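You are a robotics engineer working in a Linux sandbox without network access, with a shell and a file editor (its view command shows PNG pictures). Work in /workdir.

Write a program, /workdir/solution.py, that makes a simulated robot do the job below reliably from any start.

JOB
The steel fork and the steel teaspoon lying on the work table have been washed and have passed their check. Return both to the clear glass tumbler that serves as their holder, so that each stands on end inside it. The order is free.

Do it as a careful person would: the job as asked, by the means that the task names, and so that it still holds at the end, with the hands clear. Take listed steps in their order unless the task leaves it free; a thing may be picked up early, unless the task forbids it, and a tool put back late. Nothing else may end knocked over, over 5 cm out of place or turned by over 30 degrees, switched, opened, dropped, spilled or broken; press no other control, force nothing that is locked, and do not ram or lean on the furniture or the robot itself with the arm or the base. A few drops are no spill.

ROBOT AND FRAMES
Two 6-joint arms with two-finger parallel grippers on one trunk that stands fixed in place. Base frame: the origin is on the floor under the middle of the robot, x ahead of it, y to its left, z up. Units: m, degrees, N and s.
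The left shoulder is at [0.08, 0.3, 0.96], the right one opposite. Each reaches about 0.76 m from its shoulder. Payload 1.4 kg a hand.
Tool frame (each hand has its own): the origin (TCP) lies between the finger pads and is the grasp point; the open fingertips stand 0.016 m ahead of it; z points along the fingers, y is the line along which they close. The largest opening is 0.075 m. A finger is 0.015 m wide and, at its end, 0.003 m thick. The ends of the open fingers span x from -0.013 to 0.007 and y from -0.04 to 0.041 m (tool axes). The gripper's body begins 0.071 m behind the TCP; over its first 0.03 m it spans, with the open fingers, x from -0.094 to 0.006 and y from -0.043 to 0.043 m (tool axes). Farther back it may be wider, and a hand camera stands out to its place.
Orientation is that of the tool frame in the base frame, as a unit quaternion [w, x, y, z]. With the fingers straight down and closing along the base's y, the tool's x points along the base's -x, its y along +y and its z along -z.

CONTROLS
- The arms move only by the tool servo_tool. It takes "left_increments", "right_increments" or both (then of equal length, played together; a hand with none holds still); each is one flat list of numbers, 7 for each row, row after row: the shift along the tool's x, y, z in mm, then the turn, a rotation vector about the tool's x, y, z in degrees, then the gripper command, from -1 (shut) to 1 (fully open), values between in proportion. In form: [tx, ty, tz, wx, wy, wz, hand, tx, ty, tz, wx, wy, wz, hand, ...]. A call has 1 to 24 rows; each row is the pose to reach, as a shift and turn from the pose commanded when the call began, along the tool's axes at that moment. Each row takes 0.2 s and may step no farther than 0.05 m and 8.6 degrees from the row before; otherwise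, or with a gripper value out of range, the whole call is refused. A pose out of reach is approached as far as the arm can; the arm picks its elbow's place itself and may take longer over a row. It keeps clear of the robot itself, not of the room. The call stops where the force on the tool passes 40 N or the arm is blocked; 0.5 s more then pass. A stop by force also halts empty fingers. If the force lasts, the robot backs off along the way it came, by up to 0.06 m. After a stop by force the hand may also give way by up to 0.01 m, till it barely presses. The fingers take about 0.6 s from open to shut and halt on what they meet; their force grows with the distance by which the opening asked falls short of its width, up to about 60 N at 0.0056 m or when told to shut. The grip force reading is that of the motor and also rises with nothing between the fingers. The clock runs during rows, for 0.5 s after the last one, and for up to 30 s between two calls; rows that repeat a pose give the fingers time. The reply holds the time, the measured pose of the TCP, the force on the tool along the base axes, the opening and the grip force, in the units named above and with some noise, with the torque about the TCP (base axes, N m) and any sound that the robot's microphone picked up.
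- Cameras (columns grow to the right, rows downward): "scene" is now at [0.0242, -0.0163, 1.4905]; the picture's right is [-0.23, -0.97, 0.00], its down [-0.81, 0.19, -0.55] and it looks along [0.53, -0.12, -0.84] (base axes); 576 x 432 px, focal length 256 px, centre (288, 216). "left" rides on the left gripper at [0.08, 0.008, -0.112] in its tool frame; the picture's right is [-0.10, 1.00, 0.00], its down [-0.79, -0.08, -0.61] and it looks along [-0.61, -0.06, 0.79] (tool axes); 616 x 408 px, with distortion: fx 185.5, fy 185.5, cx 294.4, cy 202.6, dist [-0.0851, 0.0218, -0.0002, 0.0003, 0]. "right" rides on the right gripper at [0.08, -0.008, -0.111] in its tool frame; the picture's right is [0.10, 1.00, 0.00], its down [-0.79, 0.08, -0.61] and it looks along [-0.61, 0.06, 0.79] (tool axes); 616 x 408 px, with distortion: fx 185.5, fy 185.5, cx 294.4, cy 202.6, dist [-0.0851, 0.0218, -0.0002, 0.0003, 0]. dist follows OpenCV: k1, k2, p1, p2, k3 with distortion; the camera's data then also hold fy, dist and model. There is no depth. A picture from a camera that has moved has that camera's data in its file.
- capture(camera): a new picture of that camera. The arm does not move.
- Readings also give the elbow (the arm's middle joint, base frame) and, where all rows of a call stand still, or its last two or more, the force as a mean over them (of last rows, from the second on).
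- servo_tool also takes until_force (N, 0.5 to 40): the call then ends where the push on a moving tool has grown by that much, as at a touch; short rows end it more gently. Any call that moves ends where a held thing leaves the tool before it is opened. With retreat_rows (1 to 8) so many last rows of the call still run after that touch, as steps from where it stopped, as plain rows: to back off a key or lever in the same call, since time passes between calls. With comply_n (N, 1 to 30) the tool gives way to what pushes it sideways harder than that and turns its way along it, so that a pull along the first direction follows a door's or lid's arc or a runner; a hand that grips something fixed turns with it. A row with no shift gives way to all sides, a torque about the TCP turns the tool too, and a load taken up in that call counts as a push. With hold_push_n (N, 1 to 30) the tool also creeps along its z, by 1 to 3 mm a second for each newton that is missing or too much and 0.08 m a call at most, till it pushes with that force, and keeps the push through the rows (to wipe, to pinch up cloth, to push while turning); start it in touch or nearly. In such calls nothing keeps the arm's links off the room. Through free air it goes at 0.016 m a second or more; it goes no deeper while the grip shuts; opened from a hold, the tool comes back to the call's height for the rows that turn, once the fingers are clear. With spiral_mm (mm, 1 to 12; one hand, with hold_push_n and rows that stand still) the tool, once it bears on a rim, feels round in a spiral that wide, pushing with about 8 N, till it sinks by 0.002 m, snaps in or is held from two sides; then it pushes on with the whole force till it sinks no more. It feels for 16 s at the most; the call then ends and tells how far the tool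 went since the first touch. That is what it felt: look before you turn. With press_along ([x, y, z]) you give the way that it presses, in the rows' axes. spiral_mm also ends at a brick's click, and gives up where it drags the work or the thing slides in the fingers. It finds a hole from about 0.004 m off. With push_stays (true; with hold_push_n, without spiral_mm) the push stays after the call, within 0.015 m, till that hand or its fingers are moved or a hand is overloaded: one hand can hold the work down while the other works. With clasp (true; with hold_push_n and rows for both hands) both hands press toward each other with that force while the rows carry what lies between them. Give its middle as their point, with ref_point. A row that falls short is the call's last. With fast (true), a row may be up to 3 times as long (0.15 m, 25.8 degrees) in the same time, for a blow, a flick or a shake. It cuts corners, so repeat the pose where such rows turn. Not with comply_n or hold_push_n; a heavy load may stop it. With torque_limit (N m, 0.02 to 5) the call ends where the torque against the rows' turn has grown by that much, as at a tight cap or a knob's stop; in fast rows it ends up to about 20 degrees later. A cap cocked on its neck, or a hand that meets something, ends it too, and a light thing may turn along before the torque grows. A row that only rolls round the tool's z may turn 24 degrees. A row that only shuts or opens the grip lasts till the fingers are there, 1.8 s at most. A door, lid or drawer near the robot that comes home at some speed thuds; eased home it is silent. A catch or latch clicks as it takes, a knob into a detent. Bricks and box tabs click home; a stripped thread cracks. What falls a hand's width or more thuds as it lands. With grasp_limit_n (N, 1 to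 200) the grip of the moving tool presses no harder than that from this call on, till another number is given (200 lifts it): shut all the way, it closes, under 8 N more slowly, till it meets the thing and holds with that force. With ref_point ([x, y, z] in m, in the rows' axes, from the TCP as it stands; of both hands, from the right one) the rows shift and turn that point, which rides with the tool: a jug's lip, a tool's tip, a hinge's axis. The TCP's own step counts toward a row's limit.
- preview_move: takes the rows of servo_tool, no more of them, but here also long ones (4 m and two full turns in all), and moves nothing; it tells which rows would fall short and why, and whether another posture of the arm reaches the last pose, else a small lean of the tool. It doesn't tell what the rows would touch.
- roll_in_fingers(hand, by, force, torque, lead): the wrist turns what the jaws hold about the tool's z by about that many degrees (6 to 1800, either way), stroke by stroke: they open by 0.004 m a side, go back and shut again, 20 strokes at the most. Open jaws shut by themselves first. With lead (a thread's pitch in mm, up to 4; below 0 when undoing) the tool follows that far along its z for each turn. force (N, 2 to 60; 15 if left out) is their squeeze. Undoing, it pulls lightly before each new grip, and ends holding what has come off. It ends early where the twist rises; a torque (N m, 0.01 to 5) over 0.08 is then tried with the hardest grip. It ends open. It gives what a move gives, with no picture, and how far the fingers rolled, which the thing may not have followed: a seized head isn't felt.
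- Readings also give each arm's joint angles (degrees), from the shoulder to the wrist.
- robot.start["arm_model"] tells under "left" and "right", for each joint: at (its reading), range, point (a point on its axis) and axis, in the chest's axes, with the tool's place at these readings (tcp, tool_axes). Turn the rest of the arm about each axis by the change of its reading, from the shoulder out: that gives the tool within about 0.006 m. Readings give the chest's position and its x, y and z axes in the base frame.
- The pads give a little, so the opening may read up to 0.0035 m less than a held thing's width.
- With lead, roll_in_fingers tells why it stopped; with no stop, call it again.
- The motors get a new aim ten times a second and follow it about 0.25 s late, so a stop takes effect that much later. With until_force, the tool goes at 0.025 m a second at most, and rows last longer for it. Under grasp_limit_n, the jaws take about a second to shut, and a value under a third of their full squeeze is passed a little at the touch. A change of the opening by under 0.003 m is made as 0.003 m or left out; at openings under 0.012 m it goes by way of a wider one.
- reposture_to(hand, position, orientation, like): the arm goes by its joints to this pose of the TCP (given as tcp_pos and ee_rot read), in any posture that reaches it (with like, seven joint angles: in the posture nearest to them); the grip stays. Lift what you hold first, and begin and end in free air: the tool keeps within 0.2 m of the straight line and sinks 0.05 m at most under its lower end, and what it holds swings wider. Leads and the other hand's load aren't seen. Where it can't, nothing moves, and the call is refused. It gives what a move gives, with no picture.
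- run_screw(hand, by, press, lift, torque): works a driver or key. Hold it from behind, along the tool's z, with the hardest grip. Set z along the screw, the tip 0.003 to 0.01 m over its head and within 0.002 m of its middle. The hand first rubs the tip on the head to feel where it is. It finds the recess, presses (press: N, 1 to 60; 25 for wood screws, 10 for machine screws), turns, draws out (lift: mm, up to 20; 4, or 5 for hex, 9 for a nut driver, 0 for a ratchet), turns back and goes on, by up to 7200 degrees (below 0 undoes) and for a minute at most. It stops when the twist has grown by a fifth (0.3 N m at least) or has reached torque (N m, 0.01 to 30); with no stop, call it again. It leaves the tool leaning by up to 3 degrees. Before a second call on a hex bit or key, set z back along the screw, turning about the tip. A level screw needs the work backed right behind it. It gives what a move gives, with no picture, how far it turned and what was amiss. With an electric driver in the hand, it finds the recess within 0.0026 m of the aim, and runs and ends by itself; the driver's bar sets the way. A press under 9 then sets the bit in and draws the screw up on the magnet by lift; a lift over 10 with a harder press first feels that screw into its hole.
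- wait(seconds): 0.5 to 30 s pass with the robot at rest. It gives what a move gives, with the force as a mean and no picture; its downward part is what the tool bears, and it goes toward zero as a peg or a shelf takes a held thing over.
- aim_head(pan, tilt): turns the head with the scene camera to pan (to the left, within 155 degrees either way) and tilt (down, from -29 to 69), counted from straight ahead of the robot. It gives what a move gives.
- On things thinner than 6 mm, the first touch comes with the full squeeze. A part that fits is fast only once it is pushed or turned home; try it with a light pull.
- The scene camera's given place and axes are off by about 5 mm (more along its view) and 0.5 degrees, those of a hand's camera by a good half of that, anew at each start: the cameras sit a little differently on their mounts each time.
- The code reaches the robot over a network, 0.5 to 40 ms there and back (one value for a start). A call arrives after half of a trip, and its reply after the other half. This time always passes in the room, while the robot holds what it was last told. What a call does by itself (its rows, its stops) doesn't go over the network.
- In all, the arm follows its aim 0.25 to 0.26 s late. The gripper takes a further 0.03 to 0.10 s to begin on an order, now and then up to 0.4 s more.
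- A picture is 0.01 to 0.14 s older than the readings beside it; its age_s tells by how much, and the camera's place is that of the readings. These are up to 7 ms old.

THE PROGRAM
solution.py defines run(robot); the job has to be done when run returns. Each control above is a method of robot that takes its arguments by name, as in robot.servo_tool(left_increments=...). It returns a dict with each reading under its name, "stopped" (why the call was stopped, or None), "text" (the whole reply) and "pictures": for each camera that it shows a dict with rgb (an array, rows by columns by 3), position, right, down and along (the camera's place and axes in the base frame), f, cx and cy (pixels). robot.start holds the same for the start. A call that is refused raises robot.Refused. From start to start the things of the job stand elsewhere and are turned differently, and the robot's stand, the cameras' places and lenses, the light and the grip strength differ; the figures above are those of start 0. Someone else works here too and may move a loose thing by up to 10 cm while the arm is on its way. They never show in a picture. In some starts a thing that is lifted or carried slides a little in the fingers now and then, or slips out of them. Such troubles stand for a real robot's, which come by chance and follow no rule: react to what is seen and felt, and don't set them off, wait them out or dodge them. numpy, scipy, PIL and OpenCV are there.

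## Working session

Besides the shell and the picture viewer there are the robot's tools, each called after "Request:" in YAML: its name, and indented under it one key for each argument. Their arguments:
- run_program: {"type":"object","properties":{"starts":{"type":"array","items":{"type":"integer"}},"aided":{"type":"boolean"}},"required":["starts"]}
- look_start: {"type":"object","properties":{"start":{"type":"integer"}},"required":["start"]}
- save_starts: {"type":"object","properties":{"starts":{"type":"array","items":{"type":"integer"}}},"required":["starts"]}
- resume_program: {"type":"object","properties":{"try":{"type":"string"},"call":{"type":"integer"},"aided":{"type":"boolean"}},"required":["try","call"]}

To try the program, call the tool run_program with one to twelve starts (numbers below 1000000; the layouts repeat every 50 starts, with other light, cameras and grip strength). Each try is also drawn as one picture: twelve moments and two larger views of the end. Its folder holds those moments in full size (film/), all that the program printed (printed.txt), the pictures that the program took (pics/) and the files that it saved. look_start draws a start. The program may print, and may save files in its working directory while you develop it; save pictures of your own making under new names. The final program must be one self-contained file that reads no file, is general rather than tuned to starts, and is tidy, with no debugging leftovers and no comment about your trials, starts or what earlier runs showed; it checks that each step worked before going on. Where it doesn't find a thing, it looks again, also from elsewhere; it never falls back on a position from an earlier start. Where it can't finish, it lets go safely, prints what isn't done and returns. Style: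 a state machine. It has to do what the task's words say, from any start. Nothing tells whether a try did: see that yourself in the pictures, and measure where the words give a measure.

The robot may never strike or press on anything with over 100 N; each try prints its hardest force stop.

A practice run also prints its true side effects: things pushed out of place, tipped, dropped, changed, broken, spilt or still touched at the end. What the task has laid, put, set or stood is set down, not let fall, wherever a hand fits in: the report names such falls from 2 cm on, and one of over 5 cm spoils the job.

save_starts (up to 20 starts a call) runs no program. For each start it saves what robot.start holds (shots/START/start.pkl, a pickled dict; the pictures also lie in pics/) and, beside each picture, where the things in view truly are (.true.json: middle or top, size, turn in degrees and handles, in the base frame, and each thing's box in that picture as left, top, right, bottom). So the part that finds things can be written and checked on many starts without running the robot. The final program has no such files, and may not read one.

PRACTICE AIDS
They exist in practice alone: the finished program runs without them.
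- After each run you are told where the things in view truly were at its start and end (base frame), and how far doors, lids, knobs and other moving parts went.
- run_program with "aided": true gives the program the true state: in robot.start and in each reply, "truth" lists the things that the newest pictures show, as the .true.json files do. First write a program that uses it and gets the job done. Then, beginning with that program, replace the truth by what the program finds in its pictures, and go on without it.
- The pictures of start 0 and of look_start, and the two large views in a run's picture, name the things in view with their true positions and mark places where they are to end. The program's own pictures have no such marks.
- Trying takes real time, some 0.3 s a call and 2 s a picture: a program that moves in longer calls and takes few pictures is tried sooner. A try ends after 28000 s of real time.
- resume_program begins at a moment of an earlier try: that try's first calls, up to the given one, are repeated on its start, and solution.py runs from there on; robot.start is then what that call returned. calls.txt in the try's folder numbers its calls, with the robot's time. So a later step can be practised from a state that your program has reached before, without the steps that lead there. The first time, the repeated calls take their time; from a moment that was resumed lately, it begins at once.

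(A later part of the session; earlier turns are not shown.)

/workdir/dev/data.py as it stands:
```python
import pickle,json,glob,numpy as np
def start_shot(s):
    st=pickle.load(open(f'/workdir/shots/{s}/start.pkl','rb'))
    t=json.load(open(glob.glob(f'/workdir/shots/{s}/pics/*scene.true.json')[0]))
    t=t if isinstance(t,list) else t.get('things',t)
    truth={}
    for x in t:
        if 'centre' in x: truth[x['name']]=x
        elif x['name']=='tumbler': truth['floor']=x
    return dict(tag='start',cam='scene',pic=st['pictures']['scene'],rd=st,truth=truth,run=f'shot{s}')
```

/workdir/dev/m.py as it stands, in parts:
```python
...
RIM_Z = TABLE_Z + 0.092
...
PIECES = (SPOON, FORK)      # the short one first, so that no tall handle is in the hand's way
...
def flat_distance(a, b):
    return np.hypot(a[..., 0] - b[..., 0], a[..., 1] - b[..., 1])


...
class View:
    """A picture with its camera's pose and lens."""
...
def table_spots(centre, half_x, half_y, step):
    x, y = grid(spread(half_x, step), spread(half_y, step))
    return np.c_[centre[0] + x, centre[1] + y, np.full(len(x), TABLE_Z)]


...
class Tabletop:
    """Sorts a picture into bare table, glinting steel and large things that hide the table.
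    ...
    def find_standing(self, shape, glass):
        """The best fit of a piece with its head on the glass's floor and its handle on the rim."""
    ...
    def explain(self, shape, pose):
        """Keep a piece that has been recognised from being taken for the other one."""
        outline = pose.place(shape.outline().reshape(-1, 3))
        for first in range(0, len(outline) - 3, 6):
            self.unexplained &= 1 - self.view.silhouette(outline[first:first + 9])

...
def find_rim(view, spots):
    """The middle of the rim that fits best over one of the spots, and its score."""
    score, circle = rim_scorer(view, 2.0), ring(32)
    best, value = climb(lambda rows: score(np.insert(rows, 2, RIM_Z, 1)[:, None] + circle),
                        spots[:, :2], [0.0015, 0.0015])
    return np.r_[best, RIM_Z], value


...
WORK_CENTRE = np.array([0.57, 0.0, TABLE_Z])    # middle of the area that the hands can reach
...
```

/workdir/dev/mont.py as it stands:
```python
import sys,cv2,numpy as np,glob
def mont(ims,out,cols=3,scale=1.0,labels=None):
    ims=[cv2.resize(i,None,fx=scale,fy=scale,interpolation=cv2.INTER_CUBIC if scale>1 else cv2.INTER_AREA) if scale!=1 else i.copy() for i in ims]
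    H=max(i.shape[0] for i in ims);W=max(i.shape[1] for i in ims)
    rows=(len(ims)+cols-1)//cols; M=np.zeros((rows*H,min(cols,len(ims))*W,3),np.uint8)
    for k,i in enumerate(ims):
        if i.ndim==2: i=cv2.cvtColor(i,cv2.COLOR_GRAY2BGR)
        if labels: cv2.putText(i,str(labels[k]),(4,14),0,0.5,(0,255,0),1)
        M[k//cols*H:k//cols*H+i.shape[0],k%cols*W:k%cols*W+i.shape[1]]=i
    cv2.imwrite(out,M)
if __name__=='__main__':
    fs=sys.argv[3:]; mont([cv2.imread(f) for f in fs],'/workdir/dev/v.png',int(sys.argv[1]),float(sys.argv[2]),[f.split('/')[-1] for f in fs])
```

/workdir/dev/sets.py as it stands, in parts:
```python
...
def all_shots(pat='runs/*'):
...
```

View /workdir/dev/v.png

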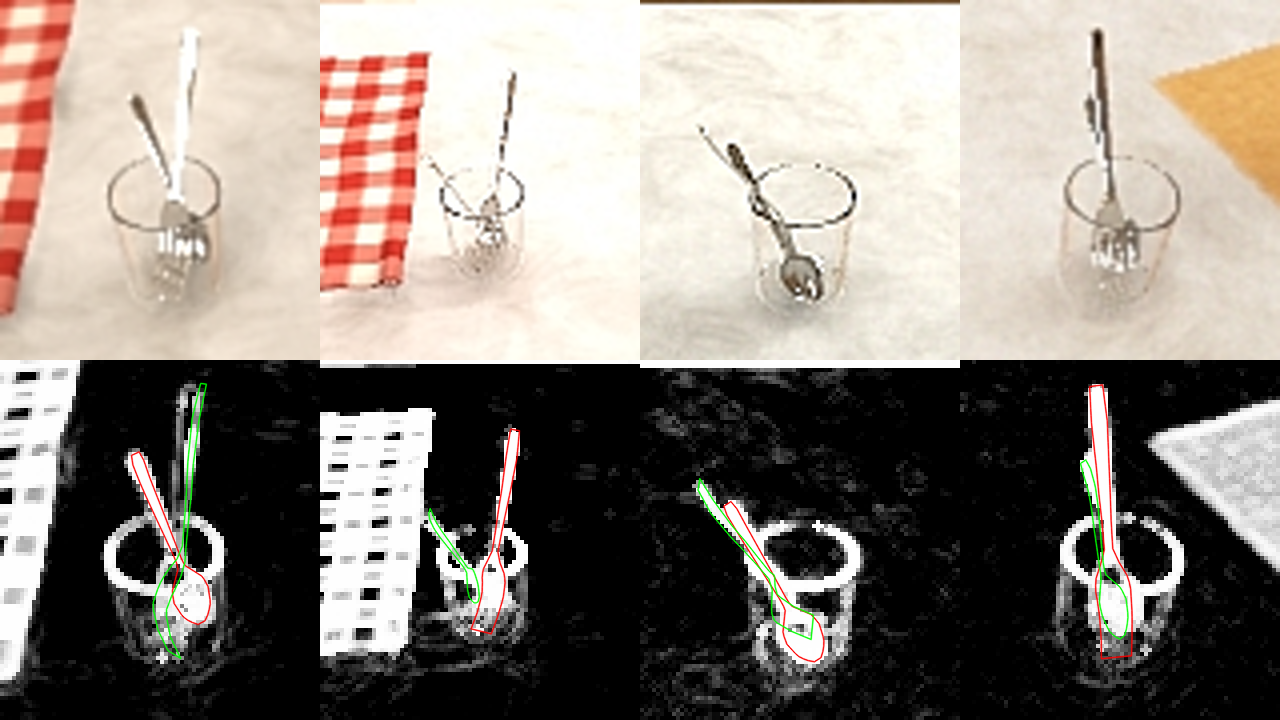

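```bash
cd /workdir; cat > dev/t48.py <<'E'
from sets import *
import multiprocessing as mp
def state(s,sh):
    t=s['truth'].get(sh.name); g=np.array(s['truth']['floor']['top'])
    return bool(t and flat_distance(np.array(t['centre']),g)<0.05 and t['foot_top_z'][0]<0.93 and t['foot_top_z'][1]>1.0)
def work(run):
    out=[]
    for s in all_shots(run):
        if s['cam']!='scene' or s['tag']!='survey' or 'floor' not in s['truth']: continue
        v=View(s['pic']); g=np.r_[s['truth']['floor']['top'][:2],RIM_Z]; rim,sc=find_rim(v,table_spots(g,0.03,0.03,0.003))
        st=[state(s,sh) for sh in PIECES]
        if not any(st) and len(out)>0: continue
        T=Tabletop(v,WORK_CENTRE,0.15); fits=[T.find_standing(sh,rim) for sh in PIECES]
        i=int(fits[1][1]>fits[0][1]); T.explain(PIECES[i],fits[i][0]); sec=T.find_standing(PIECES[1-i],rim)[1]
        out.append((s['id'],st,[round(f[1],2) for f in fits],i,round(sec,2)))
    return out
if __name__=='__main__':
    runs=[r[9:] for r in sorted(glob.glob('/workdir/runs/02[1-57]*'))]
    with mp.Pool(2) as p: R=sum(p.map(work,runs,1),[])
    pickle.dump(R,open('res_S.pkl','wb'))
    for st in([False,False],[True,False],[False,True],[True,True]):
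        r=[x for x in R if x[1]==st]; print(st,len(r))
        for i in(0,1):
            q=[x for x in r if x[3]==i]
            if q: print('  first',PIECES[i].name,np.sort([x[2][i] for x in q]).round(2)[[0,len(q)//2,-1]],'second',np.sort([x[4] for x in q]).round(2))
E
cd dev; sed -n 1,30p pics.py; time python t48.py
```

```text
import pickle,glob,sys,cv2,numpy as np
def shots(run):
    L=pickle.load(open(run+'/log.pkl','rb')); out=[]; mark={}; rd=L[0][2]; truth={}
    for k,kw,r in L:
        if k=='mark': mark=kw; continue
        for t in r.get('truth',[]):
            if 'centre' in t: truth[t['name']]=t
            elif t['name']=='tumbler': truth['floor']=t
        if 'left_tcp_pos' in r: rd=r
        if k=='capture':
            c=kw['camera']; out.append(dict(mark,cam=c,pic=r['pictures'][c],rd=rd,truth=dict(truth),run=run))
    return out
if __name__=='__main__':
    sys.path.insert(0,'dev'); from mont import mont
    tags=sys.argv[1].split(','); ims=[];lb=[]
    for run in sys.argv[2:]:
        for i,s in enumerate(shots(run)):
            if s['tag'] in tags: ims.append(s['pic']['rgb'][...,::-1].copy()); lb.append(f"{run[-7:]} {i} {s['tag']} {s['cam']}")
    mont(ims[:12],'dev/v.png',3,1.0,lb)
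[False, False] 46
  first teaspoon [-0.09 -0.05  0.07] second [-0.14 -0.12 -0.11 -0.1  -0.1  -0.1  -0.09 -0.08 -0.08 -0.08 -0.08 -0.08 -0.08 -0.07 -0.07 -0.07 -0.07 -0.07 -0.07 -0.07 -0.06 -0.06 -0.05 -0.04 -0.03 -0.03 -0.03 -0.03 -0.02 -0.02 -0.02 -0.01 -0.01
 -0.01 -0.01 -0.01 -0.01 -0.01 -0.01 -0.01  0.02]
  first fork [-0.02 -0.01  0.01] second [-0.01 -0.    0.06  0.07  0.1 ]
[True, False] 123
  first teaspoon [0.35 0.56 0.66] second [-0.1  -0.09 -0.07 -0.06 -0.06 -0.06 -0.05 -0.05 -0.05 -0.04 -0.04 -0.04 -0.03 -0.02 -0.02 -0.02 -0.02 -0.02 -0.02 -0.01 -0.01 -0.01 -0.01 -0.01 -0.01 -0.01 -0.01  0.    0.    0.    0.    0.    0.
  0.    0.    0.    0.    0.    0.    0.    0.    0.    0.    0.    0.    0.    0.    0.    0.    0.    0.    0.    0.    0.01  0.01  0.01  0.01  0.01  0.01  0.01  0.01  0.01  0.01  0.01  0.01  0.01
  0.01  0.01  0.01  0.01  0.01  0.01  0.01  0.01  0.01  0.01  0.01  0.01  0.02  0.02  0.02  0.02  0.02  0.02  0.02  0.02  0.02  0.02  0.02  0.02  0.02  0.02  0.02  0.02  0.02  0.02  0.02  0.02  0.02
  0.02  0.02  0.02  0.02  0.02  0.02  0.02  0.02  0.02  0.02  0.03  0.03  0.03  0.03  0.03  0.03  0.04  0.04  0.05  0.05  0.05  0.06  0.06  0.24]
[False, True] 1
  first fork [0.57 0.57 0.57] second [0.03]
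[True, True] 43
  first teaspoon [0.32 0.4  0.43] second [0.07 0.26 0.28 0.35]
  first fork [0.31 0.49 0.66] second [-0.02 -0.    0.06  0.09  0.16  0.17  0.18  0.19  0.2   0.2   0.2   0.21  0.22  0.22  0.22  0.22  0.23  0.23  0.23  0.24  0.24  0.24  0.24  0.24  0.25  0.25  0.25  0.25  0.26  0.27  0.27  0.27  0.28
  0.28  0.29  0.3   0.35  0.36  0.46]
real	1m46.660s
user	3m13.497s
sys	0m16.302s
```

```bash
cd /workdir && cmp solution.py dev/final_026.py && echo same && wc -l solution.py && ls runs | tail -20 && cat dev/build.sh dev/mk.sh
```

```text
same
1306 solution.py
025_start83
026_start200
026_start201
026_start202
026_start203
026_start204
026_start205
026_start206
026_start207
026_start208
026_start209
026_start210
026_start211
027_start203
027_start204
027_start208
027_start209
028_start208
029_start208
030_start208
cd /workdir; python - <<'P'
import glob
parts=[open(f).read().strip('\n') for f in sorted(glob.glob('src/*.py'))]
open('dev/m.py','w').write('\n\n\n'.join(parts)+'\n')
P
cd /workdir; sh dev/build.sh; cat dev/m.py dev/spy2.py > solution.py; python -c "import ast;ast.parse(open('solution.py').read())"
```

```bash
cd /workdir && cat src/10_head.py src/50_job.py
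```

```text
"""Stand the fork and the teaspoon, heads down, in the glass tumbler.

The head camera surveys the table.  A hand then finds a piece with its own camera, pinches the
handle, turns it upright, takes its bearings on the rim and lowers the piece into the glass.
A piece that lies so that no hand can do this in one go is first laid down in a better place.
Lengths are in metres and angles in radians; a place is the frame of a piece on the table.
"""
import itertools
import math
from dataclasses import dataclass, replace

import cv2
import numpy as np
from scipy.spatial.transform import Rotation

UP = np.array([0.0, 0.0, 1.0])
DEG = math.pi / 180

TABLE_Z = 0.9
TABLE_THICKNESS = 0.03
GLASS_FLOOR_Z = TABLE_Z + 0.012
RIM_Z = TABLE_Z + 0.092
RIM_RADIUS = 0.0385
BORE_RADIUS = 0.035


@dataclass(frozen=True)
class Shape:
    """A piece of cutlery as it lies; each station is a distance from the tip of its head."""
    name: str
    stations_mm: tuple
    widths_mm: tuple
    heights_mm: tuple
    carry_at: float     # station for carrying it level: near its balance, well off the table
    stand_at: float     # station for standing it up: keeps the fingers above the rim
    bends_mm: tuple = ()    # of its spine to the left, if it lies on an edge

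    @property
    def length(self):
        return self.stations_mm[-1] / 1000

    def width(self, station):
        return np.interp(station * 1000, self.stations_mm, self.widths_mm) / 1000

    def height(self, station):
        return np.interp(station * 1000, self.stations_mm, self.heights_mm) / 1000

    def points(self, station, across=0.0):
        """Points in its own frame: origin on the table under its middle, x to the head."""
        station, across = np.broadcast_arrays(station, across)
        if self.bends_mm:
            across = across + np.interp(station * 1000, self.stations_mm, self.bends_mm) / 1000
        return np.stack([self.length / 2 - station, across, self.height(station)], -1)

    def spine(self, count):
        return self.points(np.linspace(0, self.length, count))

    def outline(self, count=21):
        """Left edge, spine and right edge at evenly spaced stations: (count, 3, 3)."""
        station = np.linspace(0, self.length, count)[:, None]
        return self.points(station, self.width(station) / 2 * [1, 0, -1])

    def turned_over(self):
        """Its shapes when it lies face down, on its left edge and on its right edge."""
        widths, heights = np.array(self.widths_mm), np.array(self.heights_mm)
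        share = np.array(self.stations_mm) / self.stations_mm[-1]
        arch = heights[0] + share * (heights[-1] - heights[0]) - heights
        yield replace(self, heights_mm=tuple(arch - arch.min() + 1))
        for side in (1, -1):
            yield replace(self, widths_mm=tuple(1.5 + widths / 4),
                          heights_mm=tuple((widths.max() * (1 - share) + widths[-1] * share) / 2),
                          bends_mm=tuple(side * (heights - 1000 * self.height(self.stand_at))))


SPOON = Shape("teaspoon",
              (0, 5, 12, 25, 35, 45, 51, 60, 90, 107, 120, 133, 140),
              (6, 16, 24, 29, 26, 13, 5, 4.5, 6.5, 7.5, 8, 8.5, 6),
              (10, 10, 10, 10, 11, 12, 12.5, 11.5, 6.3, 3.2, 1.6, 2, 3),
              carry_at=0.078, stand_at=0.094)
FORK = Shape("fork",
             (0, 15, 33, 45, 52, 60, 70, 80, 100, 120, 140, 170, 195),
             (22, 22, 23, 24, 25, 22, 13, 6, 6.5, 8, 9, 11, 9),
             (21, 9.5, 1.5, 3.5, 5.5, 8.3, 11.6, 12, 9.7, 7.3, 4.3, 1.7, 2.5),
             carry_at=0.102, stand_at=0.126)
PIECES = (SPOON, FORK)      # the short one first, so that no tall handle is in the hand's way


class Setback(Exception):
    """A step did not work out as planned."""


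# ---------------------------------------------------------------- geometry

def unit(v):
    v = np.asarray(v, float)
    return v / np.linalg.norm(v, axis=-1, keepdims=True)


def turn(vector):
    """Rotation matrices from rotation vectors, for any leading shape."""
    vector = np.asarray(vector, float)
    return Rotation.from_rotvec(vector.reshape(-1, 3)).as_matrix().reshape(vector.shape + (3,))


def turn_about(axis, angle):
    return turn(np.asarray(angle, float)[..., None] * np.eye(3)["xyz".index(axis)])


def rotation_vector(matrix):
    return Rotation.from_matrix(matrix).as_rotvec()


def level(azimuth):
    """The horizontal unit vector of this azimuth."""
    azimuth = np.asarray(azimuth, float)
    return np.stack([np.cos(azimuth), np.sin(azimuth), 0 * azimuth], -1)


def azimuth_of(v):
    return np.arctan2(v[..., 1], v[..., 0])


def flat_distance(a, b):
    return np.hypot(a[..., 0] - b[..., 0], a[..., 1] - b[..., 1])


def grid(*axes):
    """All combinations of the values, as one flat array for each axis."""
    return [a.ravel() for a in np.meshgrid(*axes, indexing="ij")]


def spread(half_range, step):
    count = round(half_range / step)
    return np.arange(-count, count + 1) * step


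@dataclass
class Pose:
    """A frame, or an array of frames."""
    p: np.ndarray
    R: np.ndarray

    def __getitem__(self, index):
        return Pose(self.p[index], self.R[index])

    def __matmul__(self, other):
        return Pose(self.p + (self.R @ other.p[..., None])[..., 0], self.R @ other.R)

    def inverse(self):
        back = np.swapaxes(self.R, -1, -2)
        return Pose(-(back @ self.p[..., None])[..., 0], back)

    def place(self, points):
        """Points (n, 3) of this frame in the outer frame: (..., n, 3)."""
        return self.p[..., None, :] + points @ np.swapaxes(self.R, -1, -2)

    def moved(self, shift):
        return Pose(self.p + shift, self.R)

    def toward(self, other, share):
        """The poses at these shares of the straight way to another."""
        share, twist = np.asarray(share)[..., None], rotation_vector(self.R.T @ other.R)
        return Pose(self.p + share * (other.p - self.p), self.R @ turn(share * twist))


IDENTITY = Pose(np.zeros(3), np.eye(3))


def lying(x, y, heading):
    """The frame of a piece that lies on the table."""
    x, y, heading = np.broadcast_arrays(x, y, heading)
    return Pose(np.stack([x, y, np.full(x.shape, TABLE_Z)], -1), turn_about("z", heading))


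def aimed(azimuth, pitch, roll=0.0):
    """Tool axes that point along an azimuth, pitched down, with the hand's camera below."""
    return (turn_about("z", azimuth) @ turn_about("y", math.pi / 2 + np.asarray(pitch))
            @ turn_about("z", roll))


# ---------------------------------------------------------------- the job

WORK_CENTRE = np.array([0.57, 0.0, TABLE_Z])    # middle of the area that the hands can reach
WORK_SPOTS = table_spots(WORK_CENTRE, 0.3, 0.48, 0.003)
GLASS_SPOTS = table_spots(WORK_CENTRE + [0.08, 0, 0], 0.3, 0.45, 0.003)

# The least scores at which a fit is believed.
RIM_SEEN, RIM_SIGHTED, RIM_SURE = 0.45, 0.35, 0.55
LYING_SEEN, LYING_SURE = 0.42, 0.52
CLOSE_SEEN, CLOSE_SURE = 0.4, 0.55
STANDING_SEEN, STANDING_SURE = 0.2, 0.35

SCOUT_VIEWS = ((0.34, 33 * DEG), (0.42, 45 * DEG))      # distance and elevation
SIGHT_VIEWS = DEG * np.array([(32, 4, 26), (36, 14, 26), (32, 8, -26)])     # see plan_vantage
TRAVEL_PACE = 0.03
GRIP_FORCE = 30
EMPTY_GAP = 0.0005
RELEASE_OPENING = 0.024
BLOCKED_LAG = 0.024         # more than the joints' friction accounts for
DEEP_ENOUGH = 0.034         # from this height a head that rests on the other piece slides home
TIGHT_INSERTION = 8         # cost above which another grasp is worth the trouble
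MAX_ATTEMPTS = 24           # at each piece
MAX_SETBACKS = 60


class Job:
    """The state machine: each state does one step, checks it, and returns the next state."""

    def __init__(self, robot):
        self.robot = robot
        self.hands = [Hand(robot, "left"), Hand(robot, "right")]
        self.tabletop = None
        self.glass = None           # middle of its rim
        self.glass_in_scene = None  # the same as the head camera has it
        self.places = {}            # of the pieces seen on the table
        self.in_glass = {}          # pose, relative to the rim, of each piece let go in the glass
        self.standing = set()       # pieces seen standing in the glass
        self.scouted = set()        # pieces that the hands' cameras have already looked for
        self.misses = []            # shapes and places at which a close look found nothing
        self.attempts = dict.fromkeys(PIECES, 0)
        self.fruitless = []         # grasps begun since a piece was last laid or stood
        self.caution = 1            # grows each time the glass proves farther off than it seemed
        self.shape = self.grasp = self.lay_place = self.hold = self.insertion = None
        self.picked_from = None     # the tool's pose when it took hold
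        self.way_out = []           # poses that lead the working hand back into free air

    def run(self):
        state, setbacks = self.rise, 0
        while state:
            try:
                state = state()
            except (Setback, self.robot.Refused) as trouble:
                print(f"Setback in step '{state.__name__}': {trouble}")
                setbacks += 1
                if setbacks < MAX_SETBACKS:
                    state = self.recover
                else:
                    state = self.give_up if setbacks == MAX_SETBACKS else self.report

    # ---- helpers

    @property
    def hand(self):
        return self.grasp.hand

    def look(self, camera):
        return View(self.robot.capture(camera=camera)["pictures"][camera])

    def hand_view(self, hand):
        view = self.look(hand.name)
        view.hide_gripper(hand)
        return view

    def spines_in_glass(self):
        return [pose.place(shape.spine(24)) for shape, pose in self.in_glass.items()]

    def obstacles(self):
        lines = [place.place(shape.spine(15)) for shape, place in self.places.items()
                 if shape is not self.shape]
        if self.glass is not None:
            lines += [self.glass + spine for spine in self.spines_in_glass()]
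        return Obstacles(self.glass, [row for line in lines for row in spheres_around(line, 0.013)])

    def travel(self, hand, joints, pace=TRAVEL_PACE):
        load = self.hold.spheres() if self.hold and self.hold.hand is hand else None
        hand.follow(find_path(hand, joints, self.obstacles(), load), pace)

    def travel_to(self, hand, pose, pace=TRAVEL_PACE):
        self.travel(hand, hand.joints_for(pose)[0], pace)

    def park(self, hand):
        if np.linalg.norm(hand.pose.p - hand.forward(hand.parked).p) > 0.03:
            self.travel(hand, hand.parked)

    def back_out(self):
        while self.way_out:
            self.hand.glide(self.way_out.pop(), pace=0.01)

    def look_closely(self, place, height_felt=False):
        """Where the working hand's camera sees the piece that is expected at this place."""
        tabletop = Tabletop(self.hand_view(self.hand), place.p, 0.06)
        fits = [tabletop.find_near(self.shape, place, height_felt)]
        if fits[0][1] < CLOSE_SURE:
            fits += [tabletop.find_near(shape, place, height_felt)
                     for shape in self.shape.turned_over()]
        seen, score = max(fits, key=lambda fit: fit[1])
        if score < CLOSE_SEEN:
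            self.misses.append((self.shape, place))
            raise Setback(f"the {self.shape.name} is not where it was seen")
        return lying(*seen.p[:2], azimuth_of(seen.R[:, 0]))

    def put_down(self, tool):
        """Set the held piece on the table with the tool at this pose, and let go."""
        self.travel_to(self.hand, tool.moved(HOVER * UP))
        self.way_out = [tool.moved(HOVER * UP)]
        self.hand.touch_down(tool, push=0.006)
        self.hold = None
        self.hand.set_opening(RELEASE_OPENING)
        self.back_out()

    def glass_has_moved(self):
        """Look whether the rim now shows clearly somewhere else, and if so note that."""
        view = self.look("scene")
        _, here = find_rim(view, table_spots(self.glass_in_scene, 0.003, 0.003, 0.003))
        rim, score = find_rim(view, table_spots(self.glass_in_scene, 0.15, 0.15, 0.003))
        moved = score > max(RIM_SEEN, here + 0.2)
        if moved:
            self.glass = self.glass_in_scene = rim
        return moved

    def recognise(self, shapes, find, tabletop, least):
        """The poses of those shapes that `find` sees; the better fit has first claim."""
        found, shapes = {}, list(shapes)
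        while shapes:
            fits = [(*find(shape), shape) for shape in shapes]
            pose, score, shape = max(fits, key=lambda fit: fit[1] - least(fit[2]))
            if score < least(shape):
                break
            found[shape] = pose
            tabletop.explain(shape, pose)
            shapes.remove(shape)
        return found

    def study(self, tabletop, glass):
        """Note which pieces a picture shows standing in the glass, and which lie on the table."""
        def note_standing(shapes, least):
            found = self.recognise(shapes, lambda shape: tabletop.find_standing(shape, glass),
                                   tabletop, lambda shape: least)
            for shape, pose in found.items():
                self.in_glass[shape] = pose.moved(-glass)
                self.standing.add(shape)

        note_standing(self.in_glass, STANDING_SEEN)
        tabletop.leave_out(glass)
        for shape, place in self.misses:
            if sum(flat_distance(place.p, other.p) < 0.015 for _, other in self.misses) > 2:
                tabletop.explain(shape, place)
        lying_pieces = self.recognise(
            PIECES, lambda shape: tabletop.find_lying(shape, WORK_SPOTS), tabletop,
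            lambda shape: LYING_SURE if shape in self.in_glass else LYING_SEEN)
        for shape, place in lying_pieces.items():
            self.places.setdefault(shape, place)
            self.in_glass.pop(shape, None)
            self.standing.discard(shape)
        note_standing(set(self.unseen()) - set(self.in_glass), STANDING_SURE)

    def unseen(self):
        return [shape for shape in PIECES if shape not in {*self.places, *self.standing}]

    # ---- states

    def rise(self):
        """Lift hands that hang below the table top."""
        for hand in self.hands:
            lack = TABLE_Z + 0.09 - hand.pose.p[2]
            if lack > 0.02:
                hand.glide(hand.commanded.moved([-0.01, 0, lack]), pace=0.02)
        return self.survey

    def survey(self):
        """Take the hands aside and find the glass and the pieces with the head camera."""
        for hand in self.hands:
            self.park(hand)
        self.glass, self.shape, self.places = None, None, {}
        for pan, tilt in ((0, 48), (0, 58), (20, 45), (-20, 45)):
            self.robot.aim_head(pan=pan, tilt=tilt)
            view = self.look("scene")
            rim, score = find_rim(view, GLASS_SPOTS)
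            if score > RIM_SEEN:
                self.glass = self.glass_in_scene = rim
                self.tabletop = Tabletop(view, WORK_CENTRE, 0.15)
                self.study(self.tabletop, rim)
                break
        if self.glass is None or not self.scouted.issuperset(self.unseen()):
            return self.scout
        return self.plan

    def scout(self):
        """Look with the hands' cameras, from the sides, for what the head camera did not show."""
        self.scouted.update(self.unseen())
        for (distance, elevation), hand in itertools.product(SCOUT_VIEWS, self.hands):
            target = WORK_CENTRE + [0.08, 0, 0.09] if self.glass is None else self.glass
            hand.opening = FULL_OPENING
            self.travel_to(hand, plan_vantage(hand, target, distance, elevation, 14 * DEG, 0.0))
            view = self.hand_view(hand)
            guess = find_rim(view, GLASS_SPOTS)[0] if self.glass is None else self.glass
            give, rim, score = sight_rim(view, hand.pose, guess)
            if score > RIM_SIGHTED:
                view.pose = hand.pose @ give @ hand.pose.inverse() @ view.pose
                tabletop = Tabletop(view, rim, 0.2)
                if self.glass is None:
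                    self.glass = self.glass_in_scene = rim
                    self.tabletop = tabletop
                self.study(tabletop, rim)
            self.park(hand)
            if self.glass is not None and not self.unseen():
                break
        return self.plan

    def plan(self):
        """Choose the next piece, the grasp, and whether the piece has to be laid better first."""
        waiting = [shape for shape in PIECES
                   if shape in self.places and self.attempts[shape] < MAX_ATTEMPTS]
        if not waiting:
            look_again = self.misses and self.unseen()
            self.misses = []
            return self.survey if look_again else self.finish
        self.shape = shape = waiting[0]
        self.attempts[shape] += 1
        self.scouted.discard(shape)
        obstacles = self.obstacles()
        places = lying(*grid(np.arange(0.34, 0.66, 0.03), spread(0.39, 0.03),
                             np.arange(0, 360, 15) * DEG))
        points = places.place(shape.spine(7))
        free = ((self.tabletop.room(points).min(-1) > 0.045)
                & (obstacles.off_things(points, 0) > 0.04))
        finals = [entry for hand in self.hands for entry in stand_grasps(
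            hand, shape, self.glass, self.spines_in_glass(), 0.012 * self.caution - 0.006)]
        if not finals:
            raise Setback("the glass is out of reach")
        choice = plan_grasp(finals, self.hands, shape, self.places[shape], places[free], obstacles,
                            self.fruitless)
        if choice is None:
            self.attempts[shape] += MAX_ATTEMPTS // 4
            raise Setback(f"no hand can get at the {shape.name}")
        self.grasp, self.lay_place = choice
        self.fruitless.append(self.grasp)
        return self.approach

    def approach(self):
        """Hover over the piece and find it again with the hand's camera."""
        for hand in self.hands:
            if hand is not self.hand:
                self.park(hand)
        expected = self.places[self.shape]
        self.hand.opening = GRASP_OPENING
        self.travel_to(self.hand, (expected @ self.grasp.tool).moved(HOVER * UP))
        self.places[self.shape] = place = self.look_closely(expected)
        as_planned = (flat_distance(place.p, expected.p) < 0.035
                      and place.R[:, 0] @ expected.R[:, 0] > math.cos(12 * DEG)
                      and self.grasp.cost(place[None], self.obstacles(), 0.0)[0] < np.inf)
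        return self.pinch if as_planned else self.plan

    def pinch(self):
        """Set the fingertips on the table astride the handle, close them and lift."""
        hand, grasp, place = self.hand, self.grasp, self.places[self.shape]
        slack = 0.005 if self.lay_place is None else 0.009
        for tries_left in (2, 1, 0):
            goal = place @ grasp.tool
            self.way_out = [goal.moved(HOVER * UP)]
            hand.settle(self.way_out[0])
            hand.touch_down(goal.moved(grasp.open_dip * UP), push=0.004)
            hand.glide(hand.commanded.moved((hand.lag - 0.0025) * UP))
            felt_height = hand.pose.p[2] - goal.p[2] - grasp.open_dip
            place = self.look_closely(hand.seeming(place, felt_height), height_felt=True)
            along, across, _ = (hand.pose.p - (place @ grasp.tool).p) @ place.R
            if max(abs(along), abs(across)) < slack * (1 if tries_left else 1.6):
                break
            if not tries_left or grasp.cost(place[None], self.obstacles(), 0.0)[0] == np.inf:
                self.places[self.shape] = place
                self.back_out()
                return self.plan
            self.back_out()

        hand.set_opening(0.0, rows=5, sink=grasp.open_dip, grasp_limit_n=GRIP_FORCE)
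        self.picked_from = goal
        self.hold = Hold(hand, self.shape, grasp.station - along,
                         grasp.tool.moved([along, 0, 0]).inverse(), IDENTITY)
        self.back_out()
        if hand.gap < EMPTY_GAP:
            raise Setback(f"the {self.shape.name} is not in the fingers")
        return self.sight if self.lay_place is None else self.lay

    def lay(self):
        """Lay the piece where it can be taken for standing up."""
        self.put_down(self.lay_place @ self.hold.piece.inverse())
        self.fruitless = []
        return self.survey

    def sight(self):
        """Find the rim with the holding hand's camera, which shares the fingers' errors."""
        hand, fits = self.hand, []
        for elevation, above, outward in SIGHT_VIEWS:
            self.travel_to(hand, plan_vantage(hand, self.glass, 0.225, elevation, above,
                                              outward * hand.side))
            fits.append(sight_rim(self.hand_view(hand), hand.pose, self.glass))
            if fits[-1][2] > RIM_SURE:
                break
            if self.glass_has_moved():
                return self.sight
        give, rim, score = max(fits, key=lambda fit: fit[2])
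        if score < RIM_SIGHTED:
            raise Setback("the hand's camera does not show the rim")
        self.hold.give, self.glass = give, rim
        self.insertion = plan_insertion(self.hold, rim, self.spines_in_glass())
        if self.insertion is None or self.insertion.cost > TIGHT_INSERTION * self.caution:
            self.caution += 1
            raise Setback(f"the {self.shape.name} cannot be stood in the glass from this grasp")
        return self.insert

    def insert(self):
        """Lower the head through the middle of the mouth and down to the glass's floor."""
        hand, insertion = self.hand, self.insertion
        self.travel_to(hand, insertion.above, TRAVEL_PACE / 2)
        hand.settle(insertion.above)
        if self.glass_has_moved():
            return self.sight
        for pose in [*insertion.above.toward(insertion.entered, [0.4, 1]),
                     *insertion.entered.toward(insertion.inside, [0.25, 0.5, 0.75, 1, 1])]:
            self.way_out.append(hand.commanded)
            hand.steer(pose, pace=0.008)
            if hand.lag > BLOCKED_LAG:
                break
        if hand.lag > BLOCKED_LAG / 2:
            hand.glide(hand.commanded.toward(hand.pose, 1 - BLOCKED_LAG / 3 / hand.lag))
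        tip = hand.pose.place(self.hold.points(self.shape.spine(1)))[0]
        if tip[2] - GLASS_FLOOR_Z > DEEP_ENOUGH:
            raise Setback(f"the {self.shape.name} met something on its way down")
        if hand.gap < EMPTY_GAP:
            raise Setback(f"the {self.shape.name} is no longer in the fingers")
        return self.release

    def release(self):
        """Let go, and draw the fingers off the handle."""
        hand, hold = self.hand, self.hold
        self.in_glass[self.shape] = (hand.pose @ hold.frame).moved(-self.glass)
        self.hold, self.fruitless = None, []
        self.way_out = [hand.drawn_back(up=0.06, back=0.12), hand.drawn_back(up=0.015, back=0.016)]
        hand.set_opening(RELEASE_OPENING)
        self.back_out()
        return self.survey

    def recover(self):
        """Bring the hand back into free air, and what it still holds back onto the table."""
        if self.grasp is None:
            return self.rise
        if self.hand.gap < EMPTY_GAP:
            self.hold = None
        if self.hold is None and self.hand.opening < RELEASE_OPENING:
            self.hand.set_opening(RELEASE_OPENING)
        if self.hold and not self.way_out:      # the piece may hang lower than the rim
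            self.way_out = [self.hand.drawn_back(up=0.05, back=0.015)]
        self.back_out()
        if self.hold:
            self.put_down(self.picked_from)
        return self.survey

    def give_up(self):
        self.recover()
        return self.finish

    def finish(self):
        for hand in self.hands:
            self.park(hand)
        return self.report

    def report(self):
        for shape in PIECES:
            if shape in self.standing:
                print(f"The {shape.name} stands in the glass.")
            elif shape in self.in_glass:
                print(f"Not confirmed: the {shape.name} was put in the glass but is not seen.")
            else:
                print(f"Not done: the {shape.name} is not in the glass.")


def run(robot):
    Job(robot).run()
```

```bash
cd /workdir && cat src/30_arm.py
```

```text
# ---------------------------------------------------------------- arms

SHOULDER_OFFSET, UPPER_ARM, FOREARM, WRIST_LINK = 0.02, 0.264, 0.2523, 0.074
FOREARM_BEND = math.atan2(0.06, 0.245)
TCP_FROM_WRIST = np.array([0.044, 0.0, 0.166])
WRIST_PIVOT = np.array([-0.044, 0.0, -0.22])     # about here the loaded wrist gives way
JOINT_LOW = np.array([-140, -86, 15, -86.5, -84, -116]) * DEG
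JOINT_HIGH = np.array([140, 116, 170, 86.5, 84, 116]) * DEG
MAX_ROWS = 24
FULL_OPENING = 0.075
FINGER_REACH = 0.016
FINGER_HALF_WIDTH = 0.007
CAMERA_IN_TOOL = np.array([0.08, 0.0, -0.112])

# Spheres (x, y, z, radius) in the tool frame that cover the hand, from the fingertips back.
HAND_SPHERES = np.array(
    [(x, side * y, z, radius) for x, y, z, radius in
     [(0.0, 0.015, 0.009, 0.007), (-0.003, 0.022, -0.02, 0.01), (-0.035, 0.02, -0.025, 0.012),
      (-0.005, 0.04, -0.05, 0.013), (-0.08, 0.035, -0.068, 0.014)] for side in (1, -1)]
    + [(-0.044, 0, -0.07, 0.04), (-0.044, 0, -0.12, 0.042), (-0.044, 0, -0.175, 0.05),
       (-0.044, 0, -0.24, 0.05), (0.04, 0, -0.117, 0.01), (0.085, 0, -0.118, 0.018)])
FINGERTIPS = 2
# Corners of a finger in the tool frame, with y counted outward from its pad.
FINGER_CORNERS = [(x, y, z) for x, thickness, z in
                  [(0.007, 0.003, 0.016), (-0.007, 0.003, 0.016), (0.006, 0.03, -0.05),
                   (-0.06, 0.03, -0.05), (0.006, 0.03, -0.07), (-0.06, 0.03, -0.07)]
                  for y in (0, thickness)]
PALM_CORNERS = list(itertools.product((0.008, -0.09), (-0.06, 0.06), (-0.066, -0.15)))


class Hand:
    """One arm: its kinematics, its readings and its moves.

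    Joints are counted alike for both arms: yaw, shoulder, elbow, wrist pitch, swing, roll.
    """

    def __init__(self, robot, name):
        self.robot = robot
        self.name = name
        self.side = 1 if name == "left" else -1
        self.base = np.array([0.06, 0.3 * self.side, 0.96])
        self.parked = np.array([50 * self.side, -25, 110, 50, 0, 0]) * DEG
        self.reading = robot.start
        self.commanded = self.pose
        self.opening = FULL_OPENING

    @property
    def pose(self):
        w, x, y, z = self.reading[self.name + "_ee_rot"]
        return Pose(np.array(self.reading[self.name + "_tcp_pos"], float),
                    Rotation.from_quat([x, y, z, w]).as_matrix())

    @property
    def gap(self):
        return self.reading[self.name + "_width"]

    @property
    def lag(self):
        """How far the hand is above where it is told to be."""
        return self.pose.p[2] - self.commanded.p[2]

    def forward(self, joints):
        yaw, shoulder, elbow, pitch, swing, roll = np.moveaxis(joints, -1, 0)

        def link(angle):
            return np.sin(angle)[..., None] * level(yaw) + np.cos(angle)[..., None] * UP

        total = shoulder + elbow + pitch
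        wrist = (self.base + SHOULDER_OFFSET * level(yaw) + UPPER_ARM * link(shoulder)
                 + FOREARM * link(shoulder + elbow - FOREARM_BEND) + WRIST_LINK * link(total))
        axes = (turn_about("z", yaw) @ turn_about("y", total) @ turn_about("x", -swing)
                @ turn_about("z", roll))
        return Pose(wrist + axes @ TCP_FROM_WRIST, axes)

    def joints_for(self, pose):
        """The elbow-up joints for poses, and how far each pose is inside the arm's limits."""
        wrist = pose.p - pose.R @ TCP_FROM_WRIST - self.base
        yaw = azimuth_of(wrist)
        out, x, z = level(yaw), pose.R[..., 0], pose.R[..., 2]
        swing = np.arcsin(np.clip(np.cross(out, z)[..., 2], -1, 1))
        total = np.arctan2((z * out).sum(-1), z[..., 2])
        ahead = (wrist * out).sum(-1) - SHOULDER_OFFSET - WRIST_LINK * np.sin(total)
        above = wrist[..., 2] - WRIST_LINK * np.cos(total)
        span = np.hypot(ahead, above)
        fold = np.arccos(np.clip((span ** 2 - UPPER_ARM ** 2 - FOREARM ** 2)
                                 / (2 * UPPER_ARM * FOREARM), -1, 1))
        shoulder = np.arctan2(ahead, above) - np.arctan2(FOREARM * np.sin(fold),
                                                         UPPER_ARM + FOREARM * np.cos(fold))
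        elbow = fold + FOREARM_BEND
        pitch = (total - shoulder - elbow + math.pi) % math.tau - math.pi
        unrolled = np.cos(total)[..., None] * out - np.sin(total)[..., None] * UP
        roll = np.arctan2((x * np.cross(z, unrolled)).sum(-1), (x * unrolled).sum(-1))
        joints = np.stack([yaw, shoulder, elbow, pitch, swing, roll], -1)
        to_stops = np.minimum(joints - JOINT_LOW, JOINT_HIGH - joints).min(-1)
        return joints, np.minimum(UPPER_ARM + FOREARM - span, 0.12 * to_stops)

    def spare_reach(self, pose):
        return self.joints_for(pose)[1]

    def seeming(self, place, felt_height):
        """A place as the readings have it, if the hand meets the table too high as it droops."""
        lever = -self.pose.R @ WRIST_PIVOT * [1, 1, 0]
        droop = turn(np.cross(lever, UP) * felt_height / (lever @ lever + 0.06 ** 2))
        return Pose(place.p + felt_height * UP, droop @ place.R)

    def drawn_back(self, up, back):
        """The commanded pose, higher up and nearer to the shoulder."""
        return self.commanded.moved(up * UP - back * level(azimuth_of(self.pose.p - self.base)))

    def play(self, poses, **options):
        """Command the poses in one call, one a row."""
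        rows, grip = [], 2 * self.opening / FULL_OPENING - 1
        for pose in poses:
            step = self.commanded.inverse() @ pose
            rows += [*(1000 * step.p), *(rotation_vector(step.R) / DEG), grip]
        self.reading = self.robot.servo_tool(
            **{self.name + "_increments": [float(v) for v in rows]}, **options)
        stopped = self.reading["stopped"]
        fell_short = stopped or any("out of reach" in key for key in self.reading)
        self.commanded = self.pose if fell_short else poses[-1]
        if stopped:
            raise Setback(f"the {self.name} hand was stopped: {stopped}")

    def follow(self, joint_path, pace):
        """Move along a finely sampled path of joints by `pace` a row, gently at each call's ends.

        Turns count as lengths too: a nearly stretched arm swings if its joints are hurried.
        """
        path = self.forward(joint_path)
        twists = rotation_vector(np.swapaxes(path.R[:-1], 1, 2) @ path.R[1:])
        lengths = np.maximum.reduce([np.linalg.norm(np.diff(path.p, axis=0), axis=1),
                                     0.28 * np.linalg.norm(twists, axis=1),
                                     0.4 * np.abs(np.diff(joint_path[:, 1:3], axis=0)).max(1)])
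        way = np.r_[0, np.cumsum(lengths + 1e-9)]
        ramp = max(2, round(pace / 0.007))
        calls = math.ceil(way[-1] / pace / (MAX_ROWS + 1 - ramp))
        row = np.arange(math.ceil(way[-1] / calls / pace + ramp - 1.4))
        speeds = np.tile(np.minimum(ramp, 1 + np.minimum(row, row[::-1])), calls)
        marks = np.cumsum(speeds) / speeds.sum() * way[-1]
        joints = np.stack([np.interp(marks, way, column) for column in joint_path.T], -1)
        for part in np.split(joints, calls):
            self.play([self.forward(angles) for angles in part])

    def glide(self, goal, pace=0.012):
        """Move in a straight line."""
        self.follow(self.joints_for(self.commanded.toward(goal, np.linspace(0, 1, 40)))[0], pace)

    def steer(self, goal, pace=0.012):
        """Glide to a pose, aiming off by as much as the soft joints now miss their aim."""
        miss = np.clip(self.commanded.p - self.pose.p, [-0.025, -0.025, -0.015], 0.025)
        aims = [goal.moved(miss * share) for share in (1, [0.5, 0.5, 1], [0, 0, 1], 0.5)]
        self.glide(next((aim for aim in aims if self.spare_reach(aim) > 0.001), goal), pace)

    def settle(self, goal):
        """Bring the reading close to a pose."""
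        for _ in range(3):
            self.steer(goal)
            if np.linalg.norm(goal.p - self.pose.p) < 0.004:
                break

    def touch_down(self, pose, push):
        """Sink on a pose and past it till the table holds the hand `push` above its aim."""
        self.glide(pose.moved(0.004 * UP), pace=0.008)
        stalled = 0.0
        for _ in range(9):
            before = self.pose.p[2]
            self.glide(self.commanded.moved(-0.004 * UP))
            sunk = before - self.pose.p[2]
            stalled = stalled + 0.004 - sunk if sunk < 0.003 else 0.0
            if stalled > 0.003 and self.lag > push:
                return
        raise Setback(f"the {self.name} hand did not feel the table")

    def set_opening(self, opening, rows=4, sink=0.0, **options):
        self.opening = opening
        self.play([self.commanded.moved(-sink * min(1, row / 2) * UP)
                   for row in range(1, rows + 1)], **options)
```

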